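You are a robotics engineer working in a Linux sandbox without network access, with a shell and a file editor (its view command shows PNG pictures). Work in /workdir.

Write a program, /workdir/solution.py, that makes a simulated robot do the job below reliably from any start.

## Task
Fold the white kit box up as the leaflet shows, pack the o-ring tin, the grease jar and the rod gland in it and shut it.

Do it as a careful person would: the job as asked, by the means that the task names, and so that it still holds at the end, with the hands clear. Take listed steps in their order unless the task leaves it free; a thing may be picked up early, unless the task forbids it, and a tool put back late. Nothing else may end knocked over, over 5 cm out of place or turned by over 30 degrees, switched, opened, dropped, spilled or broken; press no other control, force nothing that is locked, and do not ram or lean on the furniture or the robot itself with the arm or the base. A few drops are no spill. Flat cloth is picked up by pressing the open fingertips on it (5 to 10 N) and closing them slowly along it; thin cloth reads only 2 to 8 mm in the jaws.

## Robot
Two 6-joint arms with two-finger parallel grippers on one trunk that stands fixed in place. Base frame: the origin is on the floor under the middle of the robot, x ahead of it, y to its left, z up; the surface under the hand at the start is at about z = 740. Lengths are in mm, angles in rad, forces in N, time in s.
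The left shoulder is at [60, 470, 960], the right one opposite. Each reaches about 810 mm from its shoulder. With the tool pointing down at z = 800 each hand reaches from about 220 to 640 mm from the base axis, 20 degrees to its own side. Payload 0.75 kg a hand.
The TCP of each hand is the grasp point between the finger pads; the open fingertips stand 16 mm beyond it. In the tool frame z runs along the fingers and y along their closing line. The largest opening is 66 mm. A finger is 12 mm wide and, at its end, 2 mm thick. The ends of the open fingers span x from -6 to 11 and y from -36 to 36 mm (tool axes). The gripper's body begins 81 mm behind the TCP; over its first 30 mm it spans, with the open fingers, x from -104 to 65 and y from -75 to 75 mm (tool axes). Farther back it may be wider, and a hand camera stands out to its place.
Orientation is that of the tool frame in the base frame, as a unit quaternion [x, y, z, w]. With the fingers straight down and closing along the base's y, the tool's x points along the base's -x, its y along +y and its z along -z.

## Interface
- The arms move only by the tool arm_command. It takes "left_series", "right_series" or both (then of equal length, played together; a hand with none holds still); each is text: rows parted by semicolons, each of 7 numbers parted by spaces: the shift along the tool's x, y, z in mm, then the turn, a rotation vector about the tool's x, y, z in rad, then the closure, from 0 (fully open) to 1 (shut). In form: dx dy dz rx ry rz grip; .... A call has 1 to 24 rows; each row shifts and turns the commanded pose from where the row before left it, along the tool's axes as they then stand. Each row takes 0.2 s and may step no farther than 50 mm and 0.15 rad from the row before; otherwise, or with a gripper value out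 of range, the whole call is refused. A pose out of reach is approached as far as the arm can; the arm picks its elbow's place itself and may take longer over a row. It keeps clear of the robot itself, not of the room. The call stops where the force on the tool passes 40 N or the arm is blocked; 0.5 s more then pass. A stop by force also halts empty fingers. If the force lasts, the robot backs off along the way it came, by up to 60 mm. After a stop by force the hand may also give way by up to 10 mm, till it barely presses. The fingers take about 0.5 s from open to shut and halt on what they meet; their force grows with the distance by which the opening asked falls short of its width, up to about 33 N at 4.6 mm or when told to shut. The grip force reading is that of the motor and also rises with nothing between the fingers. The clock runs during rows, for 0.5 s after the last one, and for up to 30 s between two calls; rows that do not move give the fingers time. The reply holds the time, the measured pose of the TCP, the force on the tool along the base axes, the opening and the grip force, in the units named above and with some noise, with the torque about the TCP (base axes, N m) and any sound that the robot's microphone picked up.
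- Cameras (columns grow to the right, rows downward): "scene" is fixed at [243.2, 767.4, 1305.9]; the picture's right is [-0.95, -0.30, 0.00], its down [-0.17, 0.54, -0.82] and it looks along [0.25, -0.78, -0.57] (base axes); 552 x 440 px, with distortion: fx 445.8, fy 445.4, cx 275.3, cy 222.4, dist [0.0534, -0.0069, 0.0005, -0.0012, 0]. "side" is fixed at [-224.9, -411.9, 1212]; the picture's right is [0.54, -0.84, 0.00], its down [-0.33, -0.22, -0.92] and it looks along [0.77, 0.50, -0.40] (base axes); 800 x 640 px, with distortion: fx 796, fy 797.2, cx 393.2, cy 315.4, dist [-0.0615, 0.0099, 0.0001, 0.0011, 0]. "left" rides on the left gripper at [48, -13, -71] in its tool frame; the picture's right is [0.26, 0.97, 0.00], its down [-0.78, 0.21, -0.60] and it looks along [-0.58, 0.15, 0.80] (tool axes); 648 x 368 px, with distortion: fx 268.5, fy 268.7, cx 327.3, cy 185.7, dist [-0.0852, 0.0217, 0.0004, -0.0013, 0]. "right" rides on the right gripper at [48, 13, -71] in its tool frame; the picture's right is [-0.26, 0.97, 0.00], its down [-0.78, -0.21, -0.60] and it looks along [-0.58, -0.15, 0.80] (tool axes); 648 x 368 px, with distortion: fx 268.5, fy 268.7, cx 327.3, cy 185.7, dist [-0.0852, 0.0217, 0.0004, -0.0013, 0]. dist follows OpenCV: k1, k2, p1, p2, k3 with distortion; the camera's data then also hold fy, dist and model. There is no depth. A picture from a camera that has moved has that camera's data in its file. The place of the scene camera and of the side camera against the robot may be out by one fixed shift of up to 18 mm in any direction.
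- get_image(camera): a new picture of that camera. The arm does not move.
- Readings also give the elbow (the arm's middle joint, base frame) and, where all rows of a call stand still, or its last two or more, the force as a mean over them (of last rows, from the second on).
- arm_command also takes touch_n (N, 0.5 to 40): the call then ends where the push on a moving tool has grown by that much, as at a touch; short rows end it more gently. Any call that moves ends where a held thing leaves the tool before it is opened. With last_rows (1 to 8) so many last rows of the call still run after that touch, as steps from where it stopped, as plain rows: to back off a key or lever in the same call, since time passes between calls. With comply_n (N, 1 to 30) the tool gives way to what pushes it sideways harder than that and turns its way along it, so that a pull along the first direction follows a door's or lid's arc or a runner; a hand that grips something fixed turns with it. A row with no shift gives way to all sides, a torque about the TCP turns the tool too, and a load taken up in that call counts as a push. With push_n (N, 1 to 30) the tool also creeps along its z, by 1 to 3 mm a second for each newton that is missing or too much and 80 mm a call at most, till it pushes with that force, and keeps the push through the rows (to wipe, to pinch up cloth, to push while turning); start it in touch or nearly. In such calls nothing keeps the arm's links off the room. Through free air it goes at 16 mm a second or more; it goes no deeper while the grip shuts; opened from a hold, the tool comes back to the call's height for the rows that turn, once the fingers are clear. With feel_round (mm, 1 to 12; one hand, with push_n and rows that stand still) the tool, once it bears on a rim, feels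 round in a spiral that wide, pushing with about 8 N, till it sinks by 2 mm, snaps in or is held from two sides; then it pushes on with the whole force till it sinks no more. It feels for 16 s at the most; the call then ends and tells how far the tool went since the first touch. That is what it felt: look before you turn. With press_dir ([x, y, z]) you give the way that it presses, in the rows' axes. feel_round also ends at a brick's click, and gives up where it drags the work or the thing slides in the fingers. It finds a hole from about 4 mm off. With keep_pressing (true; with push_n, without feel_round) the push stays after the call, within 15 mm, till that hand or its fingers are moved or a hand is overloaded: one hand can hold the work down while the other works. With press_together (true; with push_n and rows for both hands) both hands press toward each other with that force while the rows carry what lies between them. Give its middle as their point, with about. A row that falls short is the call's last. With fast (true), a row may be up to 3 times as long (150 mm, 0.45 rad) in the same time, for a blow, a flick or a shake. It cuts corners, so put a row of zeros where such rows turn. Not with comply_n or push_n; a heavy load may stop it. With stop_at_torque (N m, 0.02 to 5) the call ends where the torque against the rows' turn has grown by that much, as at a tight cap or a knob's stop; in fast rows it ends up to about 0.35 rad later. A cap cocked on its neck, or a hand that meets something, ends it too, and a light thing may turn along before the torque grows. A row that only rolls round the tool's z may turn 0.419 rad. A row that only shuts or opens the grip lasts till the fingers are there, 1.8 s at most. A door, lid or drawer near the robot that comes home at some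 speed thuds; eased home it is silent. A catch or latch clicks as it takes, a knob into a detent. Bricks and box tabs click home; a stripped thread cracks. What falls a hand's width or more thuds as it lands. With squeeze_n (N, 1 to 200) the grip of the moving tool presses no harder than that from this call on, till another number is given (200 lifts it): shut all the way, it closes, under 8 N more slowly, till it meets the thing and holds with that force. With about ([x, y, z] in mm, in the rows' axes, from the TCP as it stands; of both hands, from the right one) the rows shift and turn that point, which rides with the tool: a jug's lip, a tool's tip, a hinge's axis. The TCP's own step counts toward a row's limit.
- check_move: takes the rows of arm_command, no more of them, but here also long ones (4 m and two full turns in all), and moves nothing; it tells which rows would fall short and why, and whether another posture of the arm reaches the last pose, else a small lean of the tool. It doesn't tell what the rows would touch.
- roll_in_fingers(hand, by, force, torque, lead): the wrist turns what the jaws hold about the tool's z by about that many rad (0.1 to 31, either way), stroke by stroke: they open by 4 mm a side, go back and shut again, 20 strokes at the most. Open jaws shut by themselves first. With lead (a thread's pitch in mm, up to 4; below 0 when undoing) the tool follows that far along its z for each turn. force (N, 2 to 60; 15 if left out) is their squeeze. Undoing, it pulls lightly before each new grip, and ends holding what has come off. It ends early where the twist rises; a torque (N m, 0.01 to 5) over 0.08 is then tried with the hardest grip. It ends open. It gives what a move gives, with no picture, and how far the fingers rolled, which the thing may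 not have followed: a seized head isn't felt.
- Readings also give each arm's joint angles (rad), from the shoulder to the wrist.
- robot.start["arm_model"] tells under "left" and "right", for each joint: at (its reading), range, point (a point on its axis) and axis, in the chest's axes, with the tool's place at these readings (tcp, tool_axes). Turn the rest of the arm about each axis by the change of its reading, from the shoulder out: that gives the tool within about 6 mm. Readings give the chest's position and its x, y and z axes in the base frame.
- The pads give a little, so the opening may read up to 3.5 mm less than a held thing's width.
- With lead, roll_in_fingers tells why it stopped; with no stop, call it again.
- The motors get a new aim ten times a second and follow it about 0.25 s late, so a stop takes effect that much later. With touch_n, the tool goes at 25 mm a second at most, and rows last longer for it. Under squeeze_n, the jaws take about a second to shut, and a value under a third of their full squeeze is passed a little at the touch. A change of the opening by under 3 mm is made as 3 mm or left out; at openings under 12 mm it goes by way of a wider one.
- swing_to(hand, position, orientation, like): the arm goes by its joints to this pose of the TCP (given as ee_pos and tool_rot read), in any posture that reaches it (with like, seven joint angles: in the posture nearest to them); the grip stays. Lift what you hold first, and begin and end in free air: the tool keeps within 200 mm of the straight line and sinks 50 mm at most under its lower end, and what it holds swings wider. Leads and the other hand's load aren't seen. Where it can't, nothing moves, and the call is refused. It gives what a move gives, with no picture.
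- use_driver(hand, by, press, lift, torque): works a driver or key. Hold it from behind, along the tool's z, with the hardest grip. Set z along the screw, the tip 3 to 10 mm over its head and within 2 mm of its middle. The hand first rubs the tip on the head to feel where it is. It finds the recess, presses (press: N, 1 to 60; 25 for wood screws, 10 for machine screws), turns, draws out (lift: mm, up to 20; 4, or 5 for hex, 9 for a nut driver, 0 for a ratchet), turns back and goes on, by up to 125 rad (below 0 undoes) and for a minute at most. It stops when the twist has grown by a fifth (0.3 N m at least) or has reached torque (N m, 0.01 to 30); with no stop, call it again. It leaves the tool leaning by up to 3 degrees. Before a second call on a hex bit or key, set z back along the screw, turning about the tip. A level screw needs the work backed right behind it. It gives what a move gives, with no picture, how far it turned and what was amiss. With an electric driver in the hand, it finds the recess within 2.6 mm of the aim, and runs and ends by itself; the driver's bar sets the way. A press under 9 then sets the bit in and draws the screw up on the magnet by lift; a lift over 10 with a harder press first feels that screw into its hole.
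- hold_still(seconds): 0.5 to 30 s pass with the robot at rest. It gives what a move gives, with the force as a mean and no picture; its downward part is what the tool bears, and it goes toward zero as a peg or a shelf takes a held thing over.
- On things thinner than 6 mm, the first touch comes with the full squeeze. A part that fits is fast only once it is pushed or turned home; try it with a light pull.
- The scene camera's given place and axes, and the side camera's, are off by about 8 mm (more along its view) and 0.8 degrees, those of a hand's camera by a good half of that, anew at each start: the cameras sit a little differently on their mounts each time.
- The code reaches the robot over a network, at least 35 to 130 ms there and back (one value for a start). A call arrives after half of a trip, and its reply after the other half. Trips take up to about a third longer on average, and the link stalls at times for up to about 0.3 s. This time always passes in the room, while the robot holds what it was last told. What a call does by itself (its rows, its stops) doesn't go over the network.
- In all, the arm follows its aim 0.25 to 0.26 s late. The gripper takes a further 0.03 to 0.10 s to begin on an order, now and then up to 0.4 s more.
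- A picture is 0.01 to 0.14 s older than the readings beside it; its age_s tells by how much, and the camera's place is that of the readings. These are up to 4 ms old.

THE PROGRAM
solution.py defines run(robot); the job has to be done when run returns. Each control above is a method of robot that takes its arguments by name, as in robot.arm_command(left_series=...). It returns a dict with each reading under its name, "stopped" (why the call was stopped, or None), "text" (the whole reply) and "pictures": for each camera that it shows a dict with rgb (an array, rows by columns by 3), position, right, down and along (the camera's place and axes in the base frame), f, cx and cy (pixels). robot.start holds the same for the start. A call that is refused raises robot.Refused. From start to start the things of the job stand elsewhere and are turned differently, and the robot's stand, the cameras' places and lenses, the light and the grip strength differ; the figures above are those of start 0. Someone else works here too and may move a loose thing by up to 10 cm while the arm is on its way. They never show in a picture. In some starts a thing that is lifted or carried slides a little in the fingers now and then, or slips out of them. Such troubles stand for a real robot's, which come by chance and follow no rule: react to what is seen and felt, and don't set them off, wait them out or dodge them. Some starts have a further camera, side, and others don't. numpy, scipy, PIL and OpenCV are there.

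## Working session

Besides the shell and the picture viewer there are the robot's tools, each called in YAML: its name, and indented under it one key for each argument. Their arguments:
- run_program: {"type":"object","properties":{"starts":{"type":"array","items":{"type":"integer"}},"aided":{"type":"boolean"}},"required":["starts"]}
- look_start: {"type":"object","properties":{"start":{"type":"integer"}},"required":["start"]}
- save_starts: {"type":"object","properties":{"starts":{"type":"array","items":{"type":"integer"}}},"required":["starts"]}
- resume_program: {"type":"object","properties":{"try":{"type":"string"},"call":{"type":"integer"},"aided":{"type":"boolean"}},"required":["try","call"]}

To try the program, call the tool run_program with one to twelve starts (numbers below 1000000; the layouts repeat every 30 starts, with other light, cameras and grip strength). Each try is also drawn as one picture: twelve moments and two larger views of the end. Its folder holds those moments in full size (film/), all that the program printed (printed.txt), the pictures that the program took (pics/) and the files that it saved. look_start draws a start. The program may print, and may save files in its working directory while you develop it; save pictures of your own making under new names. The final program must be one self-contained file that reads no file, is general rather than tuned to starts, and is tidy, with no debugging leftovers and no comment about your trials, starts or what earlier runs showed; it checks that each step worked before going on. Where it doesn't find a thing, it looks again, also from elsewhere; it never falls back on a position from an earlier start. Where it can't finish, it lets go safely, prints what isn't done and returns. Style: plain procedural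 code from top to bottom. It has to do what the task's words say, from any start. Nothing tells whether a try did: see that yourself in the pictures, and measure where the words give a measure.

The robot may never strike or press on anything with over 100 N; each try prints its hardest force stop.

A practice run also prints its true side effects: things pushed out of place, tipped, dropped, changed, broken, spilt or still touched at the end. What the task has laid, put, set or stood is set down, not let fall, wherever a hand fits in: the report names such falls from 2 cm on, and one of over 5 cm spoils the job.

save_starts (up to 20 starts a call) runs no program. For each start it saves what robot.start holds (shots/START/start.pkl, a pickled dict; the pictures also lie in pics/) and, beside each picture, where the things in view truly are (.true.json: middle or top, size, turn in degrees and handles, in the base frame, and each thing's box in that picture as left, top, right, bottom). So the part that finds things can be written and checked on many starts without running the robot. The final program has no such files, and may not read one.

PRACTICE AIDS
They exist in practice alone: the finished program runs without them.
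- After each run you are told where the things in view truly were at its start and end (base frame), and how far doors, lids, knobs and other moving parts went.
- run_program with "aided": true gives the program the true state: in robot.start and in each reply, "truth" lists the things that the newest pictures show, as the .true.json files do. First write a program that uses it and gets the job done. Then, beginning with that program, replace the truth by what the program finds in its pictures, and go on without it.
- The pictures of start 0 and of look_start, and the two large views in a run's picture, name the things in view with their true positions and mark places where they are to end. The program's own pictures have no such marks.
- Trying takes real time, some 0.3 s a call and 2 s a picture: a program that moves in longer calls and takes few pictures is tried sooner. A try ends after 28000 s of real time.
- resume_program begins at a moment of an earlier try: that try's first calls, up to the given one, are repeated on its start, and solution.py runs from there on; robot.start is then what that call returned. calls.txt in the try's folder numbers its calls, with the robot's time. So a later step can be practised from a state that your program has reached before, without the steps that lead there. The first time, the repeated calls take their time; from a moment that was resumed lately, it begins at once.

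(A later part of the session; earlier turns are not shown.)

```bash
cd /workdir; cat src/a_geom.py src/b_arm.py
```

```text
"""Fold the white kit box, pack the o-ring tin, the grease jar and the rod gland in it, and shut it.

Lengths are in mm, angles in degrees (joints in rad), forces in N; a pose is a 4x4 matrix.
The box frame lies on the table under the middle of the box's floor, with y toward the lid.
"""
from types import SimpleNamespace

import cv2
import numpy as np
from scipy.ndimage import map_coordinates
from scipy.spatial.transform import Rotation

S = SimpleNamespace()       # what is known of the robot and the things; filled by begin()


class Failed(Exception):
    """A move was cut short or a step did not work; the step can be tried again."""


class GiveUp(Exception):
    """A step cannot be finished."""


# ---------------------------------------------------------------- geometry

TABLE = 740.0
UP = np.array([0.0, 0.0, 1.0])
DOWN = np.diag([-1.0, 1.0, -1.0])       # the tool pointing down, closing along y


def turn(axis, angle):
    return Rotation.from_rotvec(np.asarray(axis, float) * np.radians(angle)).as_matrix()


def rx(angle):
    return turn((1, 0, 0), angle)


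def ry(angle):
    return turn((0, 1, 0), angle)


def rz(angle):
    return turn((0, 0, 1), angle)


def unit(v):
    return np.asarray(v, float) / np.linalg.norm(v)


def polar(angle):
    return np.array([np.cos(np.radians(angle)), np.sin(np.radians(angle))])


def pose(R, p):
    T = np.eye(4)
    T[:3, :3], T[:3, 3] = R, p
    return T


def shift(x=0.0, y=0.0, z=0.0):
    return pose(np.eye(3), (x, y, z))


def about(point, R):
    return pose(R, np.asarray(point, float) - R @ point)


def inverse(T):
    return pose(T[:3, :3].T, -T[:3, :3].T @ T[:3, 3])


def apply(T, points):
    return np.asarray(points, float) @ T[:3, :3].T + T[:3, 3]


def nudge(x):
    """The small pose change given by a rotation vector (rad) and a shift."""
    return pose(Rotation.from_rotvec(x[:3]).as_matrix(), x[3:6])


def between(A, B):
    """The nudge that takes pose A to pose B."""
    D = inverse(A) @ B
    return np.r_[Rotation.from_matrix(D[:3, :3]).as_rotvec(), D[:3, 3]]


def on_table(x, y, yaw):
    return pose(rz(yaw), (x, y, TABLE))


def pointing(z, y):
    """Tool axes with the fingers along z, closing along y as nearly as can be."""
    z = unit(z)
    y = unit(y - z * np.dot(y, z))
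    return np.column_stack([np.cross(y, z), y, z])


def leaning(heading, tilt=0.0, roll=0.0):
    """Tool axes with the fingers tilted from straight down toward a heading."""
    return rz(heading) @ ry(-tilt) @ rz(roll) @ DOWN


def line(A, B, step, turn_step=0.11):
    """Poses from A (left out) to B, at most a step apart."""
    spin, way = between(A, B)[:3], B[:3, 3] - A[:3, 3]
    n = int(max(1, np.ceil(np.linalg.norm(way) / step), np.ceil(np.linalg.norm(spin) / turn_step)))
    return [pose(A[:3, :3] @ Rotation.from_rotvec(spin * u).as_matrix(), A[:3, 3] + way * u)
            for u in np.arange(1, n + 1) / n]


# ---------------------------------------------------------------- the box and what goes in it

CARD = 2.7                  # thickness
WALL = 53.0                 # height of the walls
SIDE_X, END_Y = 96.5, 86.6  # the floor's creases
WALL_Y = -83.2              # middle of the rolled front wall

# name: diameter, height, place in the box
ITEMS = {'o-ring tin': (53, 23, (-50, -8)), 'grease jar': (41, 24, (3, 14)), 'rod gland': (45, 22, (52, -8))}


def side(s):
    return 'right side' if s > 0 else 'left side'


def ear(s, e):
    return ('right' if s > 0 else 'left') + (' back ear' if e > 0 else ' front ear')


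def wing(s):
    return 'right lid wing' if s > 0 else 'left lid wing'


def make_panels():
    """name: parent panel, a point on its crease, the way outward from it, its outline; all as laid flat."""
    def both(half):
        return np.r_[half, np.array(half)[::-1] * (-1, 1)]

    panels = {
        'floor': (None, (0, 0), (1, 0), both([(SIDE_X, -END_Y), (SIDE_X, END_Y)])),
        'front wall': ('floor', (0, -END_Y), (0, -1), both([(97.8, -139.5), (97.8, -END_Y)])),
        'wall top': ('front wall', (0, -139.5), (0, -1), both([(94.1, -146.4), (94.1, -139.5)])),
        'inner wall': ('wall top', (0, -146.4), (0, -1), both(
            [(35, -197.8), (38, -200.8), (68, -200.8), (71, -197.8), (91.4, -197.8), (94.1, -146.4)])),
        'back wall': ('floor', (0, END_Y), (0, 1), both([(SIDE_X, END_Y), (SIDE_X, 139.4)])),
        'lid': ('back wall', (0, 139.4), (0, 1), both([(92, 139.4), (92, 302.6)])),
        'lid flap': ('lid', (0, 302.6), (0, 1), both([(86.3, 302.6), (75.3, 346)]))}
    for s in (1, -1):
        outline = np.array([(SIDE_X, -83.3), (149.5, -83.3), (149.5, 83.3), (SIDE_X, 83.3)])
        panels[side(s)] = ('floor', (SIDE_X * s, 0), (s, 0), outline * (s, 1))
        outline = np.array([(99.3, 83.3), (147.5, 83.3), (147.5, 123), (138, 143), (99.3, 143)])
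        for e in (1, -1):
            panels[ear(s, e)] = (side(s), (124 * s, 83.3 * e), (0, e), outline * (s, e))
        outline = np.array([(92, 143), (104.7, 150.2), (116, 159.4), (124, 170.7), (136.8, 195.3), (136.2, 278), (92, 295.6)])
        panels[wing(s)] = ('lid', (92 * s, 221.4), (s, 0), outline * (s, 1))
    return panels


PANELS = make_panels()


def panel_pose(name, angles):
    """What takes a panel from where it lies flat to where the creases' angles put it, in the box frame."""
    parent, point, outward, _ = PANELS[name]
    if parent is None:
        return np.eye(4)
    R = turn((outward[1], -outward[0], 0), angles.get(name, 0.0))
    return panel_pose(parent, angles) @ about((*point, CARD / 2), R)


# ---------------------------------------------------------------- the arms

HANDS = ('left', 'right')
SHOULDER = {'left': np.array([60.0, 470.0, 960.0]), 'right': np.array([60.0, -470.0, 960.0])}
UPPER_ARM, FOREARM, HAND, ELBOW_OFFSET = 305.9, 300.0, 199.8, 0.1958
OPEN = 66.0
TIP = np.array([2.8, 0.0, 16.07])       # between the fingertips, in the tool frame
TIP_WIDTH = 9.8

# How far an arm may be off at the start: the offsets of its joints, then the turn and the shift of its stand.
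ARM_DOUBT = np.array([0.03, 0.015, 0.02, 0.06, 0.035, 0.04, 0.01, 0.01, 0.005, 6, 6, 6])

# The joints are soft: how far each trails its aim through friction and gravity, and its stiffness (N mm/rad).
FRICTION = np.radians([0.13, 0.45, 0.5, 0.15, 0.22, 0.1])
LOAD_FRICTION = np.radians([0, 0.38, 0, 0, 0, 0])
SAG = np.radians([0, 0.57, 0.22, 0, 0.4, 0])
STIFFNESS = np.array([150, 200, 170, 60, 85, 40]) * 1e3


def other(hand):
    return 'left' if hand == 'right' else 'right'


def forward(hand, q):
    s = 1 if hand == 'right' else -1
    a = np.degrees(q + (0, ELBOW_OFFSET, -ELBOW_OFFSET, 0, 0, 0))
    upper = rz(s * a[0]) @ ry(a[1])
    fore = upper @ ry(a[2])
    R = fore @ rz(s * a[3]) @ ry(a[4]) @ rz(s * a[5])
    return pose(R, SHOULDER[hand] + UPPER_ARM * upper[:, 2] + FOREARM * fore[:, 2] + HAND * R[:, 2])


def stretch(hand, T):
    """How far the wrist is from the shoulder at a pose of the tool."""
    return np.linalg.norm(T[:3, 3] - HAND * T[:3, 2] - SHOULDER[hand])


def within_reach(hand, T, most=595):
    """The pose, drawn level toward the shoulder as far as the arm needs."""
    while stretch(hand, T) > most:
        T = shift(*3 * unit((SHOULDER[hand] - T[:3, 3] + HAND * T[:3, 2])[:2])) @ T
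    return T


def backward(hand, T):
    s = 1 if hand == 'right' else -1
    w = T[:3, 3] - HAND * T[:3, 2] - SHOULDER[hand]
    d = min(np.linalg.norm(w), UPPER_ARM + FOREARM - 0.1)
    swing = np.arctan2(w[1], w[0])
    lift = np.arctan2(np.hypot(w[0], w[1]), w[2])
    lift -= np.arccos((UPPER_ARM ** 2 + d * d - FOREARM ** 2) / (2 * UPPER_ARM * d))
    bend = np.pi - np.arccos((UPPER_ARM ** 2 + FOREARM ** 2 - d * d) / (2 * UPPER_ARM * FOREARM))
    M = (rz(np.degrees(swing)) @ ry(np.degrees(lift + bend))).T @ T[:3, :3]
    return np.array([s * swing, lift - ELBOW_OFFSET, bend + ELBOW_OFFSET, s * np.arctan2(M[1, 2], M[0, 2]),
                     np.arccos(np.clip(M[2, 2], -1, 1)), s * np.arctan2(M[2, 1], -M[2, 0])])


def heading(hand, point):
    return np.degrees(np.arctan2(point[1] - SHOULDER[hand][1], point[0] - SHOULDER[hand][0]))


def joints(hand):
    return np.array(S.reply[hand + '_joint angles'])[[0, 1, 3, 4, 5, 6]]


def read_pose(hand):
    return pose(Rotation.from_quat(S.reply[hand + '_tool_rot']).as_matrix(), S.reply[hand + '_ee_pos'])


def arm_errors(hand, errors=None):
    """The calibration of an arm: where it truly stands, and the offsets of its joints."""
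    e = (S.errors if errors is None else errors)[12 * HANDS.index(hand):]
    return shift(*SHOULDER[hand]) @ nudge(e[6:12]) @ shift(*-SHOULDER[hand]), e[:6]


def tool_at(hand, q, errors=None):
    stand, offsets = arm_errors(hand, errors)
    return stand @ forward(hand, q + offsets)


def tool(hand, errors=None):
    """Where the tool truly is. The read pose has finer steps than the joints' readings, so it is used too."""
    q = joints(hand)
    return tool_at(hand, q, errors) @ inverse(forward(hand, q)) @ read_pose(hand)


def joints_for(hand, T):
    stand, offsets = arm_errors(hand)
    return backward(hand, inverse(stand) @ T) - offsets


def lead(hand, q, force=None):
    """How far the joints' aim must run ahead for them to rest at q while the fingertips push with a force."""
    slope = q[1] + q[2]
    wrist = np.sin(slope) * np.cos(q[4]) + np.cos(slope) * np.sin(q[4]) * np.cos(q[3])
    elbow = np.sin(slope) + 0.25 * wrist
    load = np.array([0, 1.4 * np.sin(q[1] + ELBOW_OFFSET) + elbow, elbow, 0, wrist, 0])
    ahead = (FRICTION + LOAD_FRICTION * abs(load)) * S.drift[hand] - SAG * load
    if force is not None and force.any():
        tip = apply(forward(hand, q), TIP)
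        ahead += [(apply(forward(hand, q + d), TIP) - tip) @ force / 1e-5 for d in np.eye(6) * 1e-5] / STIFFNESS
    return ahead


def felt_command(hand):
    """The commanded pose that would explain where the free arm rests."""
    q = joints(hand)
    return forward(hand, q + lead(hand, q)) @ inverse(forward(hand, q)) @ read_pose(hand)


def start_afresh(hand):
    """After a stop the arm holds still where it is, and earlier commands no longer count."""
    S.drift[hand] = np.zeros(6)
    S.command[hand], S.goal[hand], S.trust[hand] = felt_command(hand), tool(hand), 0


def heard(reply):
    S.clicks += reply['text'].count('click')
    return reply


def send(series, yielding=False, **options):
    """One arm_command. series: hand -> rows of (shift, turn, opening). With yielding, what the jaws hold may give way."""
    text = {hand + '_series': '; '.join(' '.join('%.5f' % v for v in (*r[:6], 1 - r[6] / OPEN)) for r in rows)
            for hand, rows in series.items()}
    try:
        S.reply = heard(S.robot.arm_command(**text, **options))
    except S.robot.Refused as refusal:
        S.reply = {**S.reply, 'stopped': str(refusal)}
    if S.reply['stopped'] or 'out of reach' in S.reply['text']:
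        for hand, rows in series.items():
            start_afresh(hand)
            S.opening[hand] = rows[0][6]
        reason = S.reply['stopped'] or 'a pose is out of reach'
        if 'force' in reason:
            S.vigour = max(0.7, 0.88 * S.vigour)
        if not (yielding and 'held thing' in reason):
            raise Failed(reason)
        return False
    return True


def row(T, opening, force=(0, 0, 0)):
    """A point of a path: the tool's pose, the jaws' opening and the force to push with."""
    return T, opening, np.array(force, float)


def steps_to(hand, start, path):
    """The commanded poses that bring the soft arm along a path of true poses."""
    before, commands = joints_for(hand, start), []
    for T, _, force in path:
        q = joints_for(hand, T)
        if stretch(hand, T) > 603 or abs(q[5]) > 3.05:
            raise Failed('a pose is out of reach')
        S.drift[hand] = np.clip(S.drift[hand] + (q - before) / np.radians(0.1), -1, 1)
        commands.append(forward(hand, q + lead(hand, q, S.vigour * force)))
        before = q
    return commands


def play(paths, yielding=False):
    """Move along paths (hand -> rows, base frame)."""
    count = max(len(path) for path in paths.values())
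    paths = {hand: path + path[-1:] * (count - len(path)) for hand, path in paths.items()}
    commands = {hand: steps_to(hand, S.goal[hand], path) for hand, path in paths.items()}
    series = {hand: [] for hand in paths}
    for i in range(count):
        parts = max(len(line(S.command[hand], commands[hand][i], 49, 0.148)) for hand in paths)
        for hand, path in paths.items():
            step = between(S.command[hand], commands[hand][i]) / parts
            series[hand] += [(*Rotation.from_rotvec(-j * step[:3]).apply(step[3:]), *step[:3], path[i][1])
                             for j in range(parts)]
            S.command[hand], S.goal[hand], S.opening[hand] = commands[hand][i], path[i][0], path[i][1]
    for i in range(0, len(series[hand]), 24):
        if not send({hand: rows[i:i + 24] for hand, rows in series.items()}, yielding):
            break


def jaws(hand, opening, rows=3, **options):
    """Work the jaws with the arm at rest; gives the opening that they reach."""
    send({hand: [(0, 0, 0, 0, 0, 0, opening)] * rows}, True, **options)
    S.opening[hand] = opening
    return S.reply[hand + '_opening']


def wait(seconds):
    S.reply = heard(S.robot.hold_still(seconds=seconds))


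def move(hand, poses, step=15, settle=0):
    """Go in straight lines through poses."""
    path, last = [], S.goal[hand]
    for T in poses:
        path += [row(P, S.opening[hand]) for P in line(last, T, step)]
        last = T
    play({hand: path + path[-1:] * settle})


def by_joints(hand, T):
    """Poses that lead to a pose with all the joints turning evenly."""
    a, b = joints_for(hand, S.goal[hand]), joints_for(hand, T)
    n = int(max(1, np.ceil(max(abs(b - a) / (0.07, 0.07, 0.09, 0.11, 0.11, 0.12)))))
    return [tool_at(hand, a + (b - a) * i / n) for i in range(1, n + 1)]


def travel(goals, opening=None):
    """Go through free air (goals: hand -> pose), and learn from where the arms come to rest."""
    paths = {}
    for hand, T in goals.items():
        poses = by_joints(hand, T)
        paths[hand] = [row(P, S.opening[hand] if opening is None else opening) for P in poses + poses[-1:]]
    play(paths)
    for hand in goals:
        if abs(S.drift[hand][1:3]).min() > 0.99:
            off = between(S.command[hand], felt_command(hand))
            S.trust[hand] = min(S.trust[hand] + 1, 4) if np.linalg.norm(off[3:]) < 10 else 1
            S.command[hand] = S.command[hand] @ nudge(off / S.trust[hand])


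def raised(T, height):
    return shift(z=height) @ T


def backed(T, distance):
    return T @ shift(z=-distance)
```

```bash
cd /workdir; cat src/c_see.py src/c2_fit.py src/c3_items.py
```

```text
# ---------------------------------------------------------------- cameras

def camera_pose(picture):
    """The camera's pose as given with its picture."""
    U, _, V = np.linalg.svd(np.column_stack([picture['right'], picture['down'], picture['along']]))
    return pose(U @ V, picture['position'])


def project(picture, camera, points):
    """Pixels of points, for a camera at a pose in the points' frame."""
    P = apply(inverse(camera), points)
    depth = np.maximum(P[..., 2], 1e-3)
    x, y = P[..., 0] / depth, P[..., 1] / depth
    k1, k2, p1, p2, k3 = picture['dist']
    r = np.minimum(x * x + y * y, 3)
    k = 1 + k1 * r + k2 * r ** 2 + k3 * r ** 3
    return np.stack([picture['f'] * (x * k + 2 * p1 * x * y + p2 * (r + 2 * x * x)) + picture['cx'],
                     picture['fy'] * (y * k + 2 * p2 * x * y + p1 * (r + 2 * y * y)) + picture['cy']], -1)


def sample(image, pixels, outside=np.nan):
    return map_coordinates(image, [pixels[..., 1], pixels[..., 0]], order=1, cval=outside)


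def edge_normals(picture, camera, points, along, outward):
    """Pixels of points on edges, and the edges' outward normals in the picture."""
    u = project(picture, camera, points)
    t = project(picture, camera, points + 0.3 * along) - u
    n = t[:, ::-1] * (1, -1) / (np.linalg.norm(t, axis=1, keepdims=True) + 1e-12)
    return u, n * np.sign(((project(picture, camera, points + 0.3 * outward) - u) * n).sum(1))[:, None]


def robust_fit(residuals, x, steps, prior, scale, rounds):
    """Gauss-Newton from x with a prior (an inverse covariance) about zero; gives x, what the data say of it,
    and the residuals."""
    for _ in range(rounds):
        r = residuals(x)
        J = np.array([(residuals(x + d) - r) / d.sum() for d in np.diag(steps)]).T
        w = 1 / (1 + (r / (2 * scale)) ** 2) / scale ** 2
        information = J.T @ (J * w[:, None])
        x = x - np.linalg.solve(information + prior, J.T @ (w * r) + prior @ x)
    return x, information, residuals(x)


NUDGE_STEPS = [1e-4] * 3 + [0.01] * 3


def nominal_mount(hand):
    s = 1 if hand == 'left' else -1
    return pose(rz(90 - s * 14.85) @ rx(-36.65), (48, -13 * s, -71))


def fit_mount(hand, picture):
    """The hand camera's pose in the tool frame, from the outlines of the open fingers; and how well they fit."""
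    y = OPEN / 2
    edges = [((0, y, 16.07), (5.6, y, 16.07), (0, 0, 1)), ((-2.8, y + 0.2, 14.07), (-16.3, y + 3.9, -23.9), (-1, 0, 0)),
             ((8.3, y + 3.36, 13.07), (13.4, y + 14, -11.9), (1, 1, 0))]
    edges = np.r_[edges, np.array(edges) * (1, -1, 1)]
    points, along, outward = np.array([(a + (b - a) * u, unit(b - a), n) for a, b, n in edges
                                       for u in np.linspace(0, 1, 10)]).transpose(1, 0, 2)
    grey = cv2.GaussianBlur(picture['rgb'].astype(np.float32).mean(2), (0, 0), 0.6)
    mount, x = nominal_mount(hand), np.zeros(6)
    for reach in (30, 22, 15, 8, 4, 2, 2):
        u, n = edge_normals(picture, mount @ nudge(x), points, along, outward)
        offsets = np.arange(-reach - 2, reach + 2.01, 0.25)
        profile = sample(grey, u[:, None] + n[:, None] * offsets[:, None], 0)
        rise = np.where(profile[:, :-16] > 75, 0, profile[:, 12:-4] - profile[:, 4:-12])
        found, seen = u + n * offsets[8:-8][rise.argmax(1)][:, None], rise.max(1) > 25
        x, _, r = robust_fit(lambda x: ((project(picture, mount @ nudge(x), points) - found) * n).sum(1)[seen],
                             x, NUDGE_STEPS, np.diag([200.0] * 3 + [0.28] * 3) ** 2, reach / 5, 3)
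    return mount @ nudge(x), np.sum(abs(r) < 0.8) / len(points)


def finger_mask(picture, mount, opening):
    """The pixels that a hand's own fingers cover."""
    tip = [(-2.1, 0, 16), (7.7, 0, 16), (7.7, 2, 16), (-2.1, 2, 16), (-22, 5, -40), (19, 5, -40), (19, 26, -40),
           (-22, 26, -40)]
    root = [(x, y, z) for x in (-26, 21) for y, z in ((5, -40), (28, -40), (28, -62), (4, -62))]
    mask = np.zeros(picture['rgb'].shape[:2], np.uint8)
    for part in (tip, root):
        for s in (1, -1):
            corners = (np.array(part) + (0, opening / 2, 0)) * (1, s, 1)
            points = np.array([a + (b - a) * u for a in corners for b in corners for u in (0, 0.25, 0.5)])
            pixels = np.clip(project(picture, mount, points), -3000, 3000).astype(np.int32)
            cv2.fillConvexPoly(mask, cv2.convexHull(pixels), 1)
    return cv2.dilate(mask, np.ones((5, 5))) > 0


def take_picture(name):
    return dict(heard(S.robot.get_image(camera=name))['pictures'][name])


# ---------------------------------------------------------------- calibrating the arms on the flat blank

RIM, SLIT, CREASE = range(3)
BLANK_RIM = [[(0, -198.4), (35, -198.4)], [(38, -201.4), (68, -201.4)], [(71, -198.4), (91.4, -198.4), (94.1, -143)],
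             [(99.5, -143), (138.5, -143), (148, -123), (147.7, -83.3)], [(149.5, -83.3), (149.5, 83.3)],
             [(147.3, 83.3), (147, 123.5), (137.3, 143), (104, 143)],
             [(104.7, 150.2), (115.6, 159.9), (123.6, 171), (130.9, 184.5), (136, 195.7), (135.3, 276.7), (91.5, 293.9)],
             [(85.6, 303), (74.7, 344.8), (0, 344.8)]]
BLANK_SLITS = [[(38, -79.7), (68, -79.7)], [(99, -88), (99, -136)], [(97.7, 88), (97.7, 136)]]
BLANK_CREASES = [[(96.2, -75), (96.2, 75)], [(0, 86.4), (90, 86.4)], [(103, 83.2), (143, 83.2)],
                 [(103, -82.6), (143, -82.6)], [(0, 139.4), (85, 139.4)], [(91, 152), (91, 288)], [(0, 300.2), (80, 300.2)]]


def blank_marks():
    """Points on the lines of the flat blank, with each line's direction, outward normal and kind."""
    marks = []
    for kind, chains in enumerate((BLANK_RIM, BLANK_SLITS, BLANK_CREASES)):
        for a, b in (pair for chain in chains for pair in zip(np.array(chain), np.array(chain[1:]))):
            length, t = np.linalg.norm(b - a), unit(b - a)
            n = max(1, int((length - 3) / 5))
            for u in (np.arange(n) - (n - 1) / 2) * 5 + length / 2:
                marks += [(*((a + t * u) * (s, 1)), CARD, t[1] * s, -t[0], 0, kind) for s in (1, -1)]
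    marks = np.array(marks)
    return marks[:, :3], np.cross(UP, marks[:, 3:6]), marks[:, 3:6], marks[:, 6].astype(int)


def find_marks(picture, light, camera, marks, reach):
    """Search across each mark of the blank for its line in the picture: where, the normal, and whether found."""
    points, along, outward, kind = marks
    u, n = edge_normals(picture, camera, points, along, outward)
    offsets = np.arange(-reach - 5, reach + 5.01, 0.5)
    pixels = u[:, None] + n[:, None] * offsets[:, None]
    profile = np.mean([sample(light, pixels + (n[:, ::-1] * (k, -k))[:, None]) for k in (-1.5, 0, 1.5)], 0)

    def at(*steps):
        return np.mean([profile[:, 10 + k:len(offsets) - 10 + k] for k in steps], 0)

    beside = np.minimum(at(-10), at(10))
    rim = np.where(at(-6) > 0.72, at(-2) - at(2), 0) / 0.13
    slit = np.where(beside > 0.72, beside - at(-2, 0, 2), 0) / 0.13
    groove = at(-3, -1, 1, 3)
    crease = np.where((groove > 0.65) & (abs(at(-10) - at(10)) < 0.06), at(-10, -9, 9, 10) - groove, 0) / 0.03
    score = np.nan_to_num(np.choose(kind[:, None], [rim, slit, crease])) * np.isfinite(at(-10, 0, 10))
    offsets, each = offsets[10:-10], np.arange(len(points))
    best = (score * (1 - 0.3 * (offsets / reach) ** 2)).argmax(1)
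    seen = (score[each, best] > 1) & (best > 0) & (best < len(offsets) - 1) & (apply(inverse(camera), points)[:, 2] > 20)
    best = np.clip(best, 1, len(offsets) - 2)
    best = np.clip(best - 1 + np.argmax([score[each, best + k] for k in (-1, 0, 1)], 0), 1, len(offsets) - 2)
    a, b, c = (score[each, best + k] for k in (-1, 0, 1))
    offset = offsets[best] + 0.5 * np.clip((a - c) / (2 * (a - 2 * b + c) - 1e-9), -0.5, 0.5)
    return u + n * offset[:, None], n, seen & (a > 0) & (c > 0)


def fit_blank(picture, light, camera, prior, reaches):
    """The camera's pose over the flat blank, what the picture says of it, and how many marks fit."""
    marks, x = blank_marks(), np.zeros(6)
    for reach in reaches:
        found, n, seen = find_marks(picture, light, camera @ nudge(x), marks, reach)
        seen &= (marks[3] != CREASE) | (reach <= 8)
        points, found, n = marks[0][seen], found[seen], (n * np.where(marks[3] == CREASE, 0.5, 1)[:, None])[seen]
        x, information, r = robust_fit(lambda x: ((project(picture, camera @ nudge(x), points) - found) * n).sum(1),
                                       x, NUDGE_STEPS, prior, max(0.6, reach / 3), 2)
    return camera @ nudge(x), information, np.sum(abs(r) < 1)


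def box_state():
    return np.array([np.arctan2(S.box[1, 0], S.box[0, 0]), S.box[0, 3], S.box[1, 3]])


def box_at(state):
    return on_table(state[1], state[2], np.degrees(state[0]))


# ---------------------------------------------------------------- finding the folded box in pictures

NAMES = list(PANELS)

# name: the least and the greatest angle of a crease, and the step in which it is searched
SWEEPS = {**{name: (-3, 112, 5) for name in NAMES}, **{ear(s, e): (-70, 115, 4) for s in (1, -1) for e in (1, -1)},
          'front wall': (-2, 91, 2.5), 'back wall': (-1.5, 90.5, 1.5), 'lid': (-4, 96, 2)}


def panel_masks():
    """Each panel with a millimetre to spare, drawn in half millimetres."""
    masks = np.zeros((len(NAMES), 1200, 640), np.uint8)
    for mask, name in zip(masks, NAMES):
        cv2.fillPoly(mask, [np.round((PANELS[name][3] + (160, 225)) * 2).astype(np.int32)], 1)
        cv2.dilate(mask, np.ones((5, 5)), mask)
    return masks > 0


PANEL_MASKS = panel_masks()


def on_panels(x, y):
    """Whether points of the flat blank lie on each panel; a row for each."""
    rows, columns = np.clip(2 * y + 450.5, 0, 1199).astype(int), np.clip(2 * x + 320.5, 0, 639).astype(int)
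    return PANEL_MASKS[np.arange(len(NAMES))[:, None], rows, columns]


def outline_marks():
    """Points round each panel: its number, the point, the outward normal, and whether it lies on a crease."""
    marks = []
    for i, name in enumerate(NAMES):
        outline = PANELS[name][3]
        for a, b in zip(outline, np.roll(outline, -1, 0)):
            n, outward = round(np.linalg.norm(b - a) / 8), unit(b - a)[::-1] * (1, -1)
            outward *= 1 if on_panels(*(a + b) / 2 - 2.5 * outward)[i, 0] else -1
            marks += [(i, *a + (b - a) * (k + 0.5) / n, 0, *outward, 0) for k in range(n)]
    marks = np.array(marks)
    return marks[:, 0].astype(int), marks[:, 1:4], marks[:, 4:7], on_panels(marks[:, 1], marks[:, 2]).sum(0) > 1


OWNER, MARKS, OUTWARD, CREASED = outline_marks()


def panel_poses(angles):
    poses = [np.eye(4)]
    for name in NAMES[1:]:
        parent, point, (x, y), _ = PANELS[name]
        R = cv2.Rodrigues(np.radians(angles[name]) * np.array([y, -x, 0.0]))[0]
        poses.append(poses[NAMES.index(parent)] @ about((*point, CARD / 2), R))
    return np.array(poses)


def first_hit(poses, eyes, rays):
    """How many ray lengths from the eye each ray meets a panel; infinite if it meets none."""
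    local = rays @ poses[:, :3, :3]
    reach = (CARD * (eyes[:, 2:] > CARD / 2) - eyes[:, 2:]) / (local[..., 2] + 1e-9)
    met = on_panels(eyes[:, :1] + reach * local[..., 0], eyes[:, 1:2] + reach * local[..., 1]) & (reach > 0)
    return np.where(met, reach, np.inf).min(0)


def placed_marks(poses, eye):
    """The marks on the faces that an eye sees: points, outward normals, the faces' normals, and the eye per panel."""
    R = poses[OWNER, :3, :3]
    eyes = ((eye - poses[:, :3, 3])[:, None] @ poses[:, :3, :3])[:, 0]
    inner = eyes[OWNER, 2] > CARD / 2
    outward, normal = (R @ OUTWARD[..., None])[..., 0], R[:, :, 2] * np.where(inner, 1, -1)[:, None]
    points = (R @ MARKS[..., None])[..., 0] + poses[OWNER, :3, 3] + R[:, :, 2] * (CARD * inner)[:, None]
    return points, outward, normal, eyes


def visible_edges(eye, poses):
    """The edges that an eye sees: marks, points, directions along and across, weights, and which are outline."""
    points, outward, normal, eyes = placed_marks(poses, eye)
    along, rays = np.cross(normal, outward), points - eye
    distance = np.linalg.norm(rays, axis=1)
    across = np.cross(along, rays) / distance[:, None]
    length = np.linalg.norm(across, axis=1)
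    across *= (np.sign((across * outward).sum(1)) / length)[:, None]
    clear = first_hit(poses, eyes, rays - outward) > 1 - 2.5 / distance
    gap = (first_hit(poses, eyes, rays + across * np.where(CREASED, 2.2, 5.5)[:, None]) - 1) * distance
    alone, facing = np.isinf(gap), -(normal * rays).sum(1) / distance
    weight = clear * length * (alone | ~CREASED) * np.clip(0.3 + 4 * facing, 0, 1) * np.clip(gap / 25, 0.3, 1)
    which = np.flatnonzero(weight > 0.1)
    return which, points[which], along[which], across[which], weight[which], alone[which]


def as_view(picture, camera, hidden):
    """A picture with its camera's pose, its log colours, and its tones: brightness, and brownness (zero on white card)."""
    logs = np.log(cv2.GaussianBlur(picture['rgb'].astype(np.float32), (0, 0), 0.7) + 8)
    logs[hidden] = np.nan
    light, brown = logs.mean(2), logs[..., 0] - logs[..., 2]
    brown -= np.median(brown[light >= np.nanpercentile(light, 91)])
    return {**picture, 'camera': camera, 'logs': logs, 'level': np.nanpercentile(light, 75), 'tones': np.dstack([light, brown])}


def look_up(image, pixels):
    return cv2.remap(image, pixels.astype(np.float32), None, cv2.INTER_LINEAR, borderValue=(np.nan,) * 4)


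def edge_evidence(view, u, n, alone, offsets):
    """At offsets across edges: how much speaks for a card's edge there (below 0: against), and how sharp it is."""
    inside, outside = (look_up(view['tones'], u[:, None] + n[:, None] * (offsets + k)[:, None]) for k in (-1.25, 1.25))
    step, rise = abs(outside - inside)[..., 0] / 0.3, (outside - inside)[..., 1] / 0.16
    evidence = np.where(alone[:, None], np.minimum(step, 0.55) - 0.55, np.minimum(step, 0.75) - 0.42)
    evidence += np.clip(rise, 0, 0.6) - np.clip(7 * (inside[..., 1] - 0.16), 0, 0.7)
    return np.nan_to_num(evidence), np.nan_to_num(step + rise)


def support(views, box, angles):
    """For each panel: how much speaks for its edges in the views, how much of them is in sight, and how much is missing."""
    poses, sums = panel_poses(angles), np.zeros((3, len(NAMES)))
    for view in views:
        camera, offsets = inverse(box) @ view['camera'], np.arange(-2.0, 3.0)
        which, points, along, across, weight, alone = visible_edges(camera[:3, 3], poses)
        evidence = edge_evidence(view, *edge_normals(view, camera, points, along, across), alone, offsets)[0]
        weight, evidence = weight * evidence.all(1), (evidence - 0.03 * offsets ** 2).max(1)
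        sums += [np.bincount(OWNER[which], weight * v, len(NAMES)) for v in (evidence, 1, evidence < 0)]
    return sums


def search_box(views, box, angles, spans, step):
    """The place within spans (turn, x, y) of a box's pose where its outline has white within and brown without."""
    grid = np.mgrid[[slice(-span, span + 0.1, s) for span, s in zip(spans, (step / 2.5, step, step))]].reshape(3, -1).T
    cos, sin = polar(grid[:, :1])
    score = -np.linalg.norm(grid / spans, axis=1)
    for view in views:
        _, points, _, across, weight, alone = visible_edges((inverse(box) @ view['camera'])[:3, 3], panel_poses(angles))
        brown = []
        for k in (-0.7, 0.7):
            x, y, z = ((points + k * step * across)[alone][::2] @ box[:3, :3].T).T
            moved = np.dstack(np.broadcast_arrays(cos * x - sin * y + grid[:, 1:2], sin * x + cos * y + grid[:, 2:], z))
            brown.append(np.clip(look_up(view['tones'], project(view, view['camera'], moved + box[:3, 3]))[..., 1], 0.04, 0.24))
        score += np.nan_to_num(brown[1] - brown[0]) @ weight[alone][::2] * 5
    yaw, x, y = grid[score.argmax()]
    return shift(x, y) @ box @ pose(rz(yaw), 0)


def locate_box(views, box, angles):
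    return search_box(views, search_box(views, box, angles, (24, 135, 135), 15), angles, (6, 15, 15), 5)


def refine_box(views, box, angles, spreads, reaches):
    """Fit the box's pose and its creases' angles (to within their spreads) to the edges found near the model's."""
    names = list(spreads)

    def state(x):
        bent = {**angles, **{name: np.clip(angles[name] + d, *SWEEPS[name][:2]) for name, d in zip(names, x[3:])}}
        placed = box @ pose(rz(x[0]), (x[1], x[2], 0))
        cameras = [inverse(placed) @ v['camera'] @ nudge(d) for v, d in zip(views, x[3 + len(names):].reshape(-1, 6))]
        return placed, bent, cameras

    def residuals(x):
        _, bent, cameras = state(x)
        poses = panel_poses(bent)
        return np.concatenate([((project(view, camera, (poses[OWNER[which], :3] @ marks)[..., 0]) - u) * n).sum(1)
                               for view, camera, (which, marks, u, n) in zip(views, cameras, found)])

    spread = np.r_[5, 15, 15, list(spreads.values()), np.tile([0.001] * 3 + [0.3] * 3, len(views))]
    x = np.zeros(len(spread))
    for reach in reaches:
        _, bent, cameras = state(x)
        poses, found, offsets = panel_poses(bent), [], np.arange(-reach, reach + 0.1, 0.5)
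        for view, camera in zip(views, cameras):
            which, points, along, across, weight, alone = visible_edges(camera[:3, 3], poses)
            u, n = edge_normals(view, camera, points, along, across)
            evidence, sharpness = edge_evidence(view, u, n, alone, offsets)
            best = (evidence + 0.1 * np.minimum(sharpness, 4) - 0.25 * (offsets / reach) ** 2).argmax(1)
            near = np.maximum(sharpness, 1e-3) ** 4 * (abs(offsets - offsets[best][:, None]) < 1.6)
            u += n * (near @ offsets / near.sum(1) - np.where(alone, 0.2, -0.3))[:, None]
            trust = weight * np.clip(evidence[np.arange(len(u)), best] / 0.6, 0, 1)
            marks = np.linalg.solve(poses[OWNER[which]], np.c_[points, np.ones(len(u))][..., None])
            found.append((which, marks, u, n * np.sqrt(trust)[:, None]))
        x = robust_fit(residuals, x, spread / 100, np.diag(2 / spread) ** 2, max(0.7, reach / 4), 1)[0]
    return state(x)[:2]


def sweep(views, box, angles, name, expected, stubborn):
    """The angle of a crease that fits best; leaving the expected one costs up to stubborn."""
    def merit(angle):
        cost = stubborn * min(1, abs(angle - expected) / 25)
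        return support(views, box, {**angles, name: angle})[0].sum() - cost

    return max([angles[name], *np.arange(*SWEEPS[name])], key=merit)


def fit_box(views, box, guesses, unsure, locked=()):
    """The box's pose and angles, starting from guesses at the angles; and the share of its edges that is found."""
    spreads, fits = {name: 10 if name in unsure else 2 for name in NAMES[1:] if name not in locked}, []
    for angles in guesses:
        placed, angles = refine_box(views, locate_box(views, box, angles), angles, spreads, (7, 4, 3))
        for doubtful in (unsure, ()):
            for name, missing in zip(NAMES, support(views, placed, angles)[2]):
                if name in spreads and (name in doubtful or missing > 4):
                    angles[name] = sweep(views, placed, angles, name, guesses[0][name], 4 if name in unsure else 10)
            placed, angles = refine_box(views, placed, angles, spreads, (4, 2))
        evidence, seen, missing = support(views, placed, angles).sum(1)
        fits.append((evidence - 3 * bool(fits), placed, angles, 1 - (missing + 1) / (seen + 1)))
    return max(fits, key=lambda fit: fit[0])[1:]


# ---------------------------------------------------------------- finding the items in pictures

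def from_above(view, middle, half, z):
    """The table as seen from straight above in steps of 2 mm: the points, and their redness, yellowness and darkness."""
    x, y = np.mgrid[-half:half + 1:2, -half:half + 1:2]
    points = np.dstack([x + middle[0], y + middle[1], np.full(x.shape, z)])
    red, green, blue = look_up(view['logs'], project(view, view['camera'], points)).transpose(2, 0, 1)
    return points, np.dstack([red - green, green - blue, view['level'] - green])


def ring_mean(image, inner, outer):
    """For each point of a view from above, the mean over a ring round it."""
    r = np.hypot(*np.mgrid[-46:47:2, -46:47:2])
    ring = np.clip(np.minimum(r - inner, outer - r) / 3 + 0.5, 0, 1)
    return cv2.filter2D(np.nan_to_num(np.clip(image, 0, 1)), -1, ring / ring.sum(), borderType=cv2.BORDER_CONSTANT)


def spot_item(view, name, middle, half):
    """How well the best match for an item near a point fits (0 to 1), and where it is."""
    diameter, height, _ = ITEMS[name]
    gland, r = name == 'rod gland', diameter / 2
    points, colours = from_above(view, middle, half + 40, TABLE + height * (1 if gland else 0.85))
    redness, yellowness, darkness = colours.transpose(2, 0, 1)
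    if gland:
        brass, bore = (yellowness - 0.33) / 0.15, (darkness - 0.7) / 0.5
        fit = (ring_mean(bore, -3, 10.5) - ring_mean(bore, 11.5, 17)) * np.minimum(1, 1.5 * ring_mean(brass, 12, 17))
    else:
        colour = (yellowness - 0.55) / 0.2 * (darkness < 1.3) if name == 'o-ring tin' else -redness / 0.3
        colour = cv2.morphologyEx(np.nan_to_num(colour), cv2.MORPH_CLOSE, cv2.getStructuringElement(cv2.MORPH_ELLIPSE, (15, 15)))
        fit = ring_mean(colour, 0.5 * r, r) - ring_mean(colour, r + 1, r + 12)
    best = np.unravel_index(fit.argmax(), fit.shape)
    weight = np.maximum(0, fit - 0.8 * fit[best] + 1e-9) * (np.linalg.norm(points - points[best], axis=2) < 9)
    return fit[best], np.array([*np.tensordot(weight, points, 2)[:2] / (weight.sum() + 1e-12), TABLE])
```

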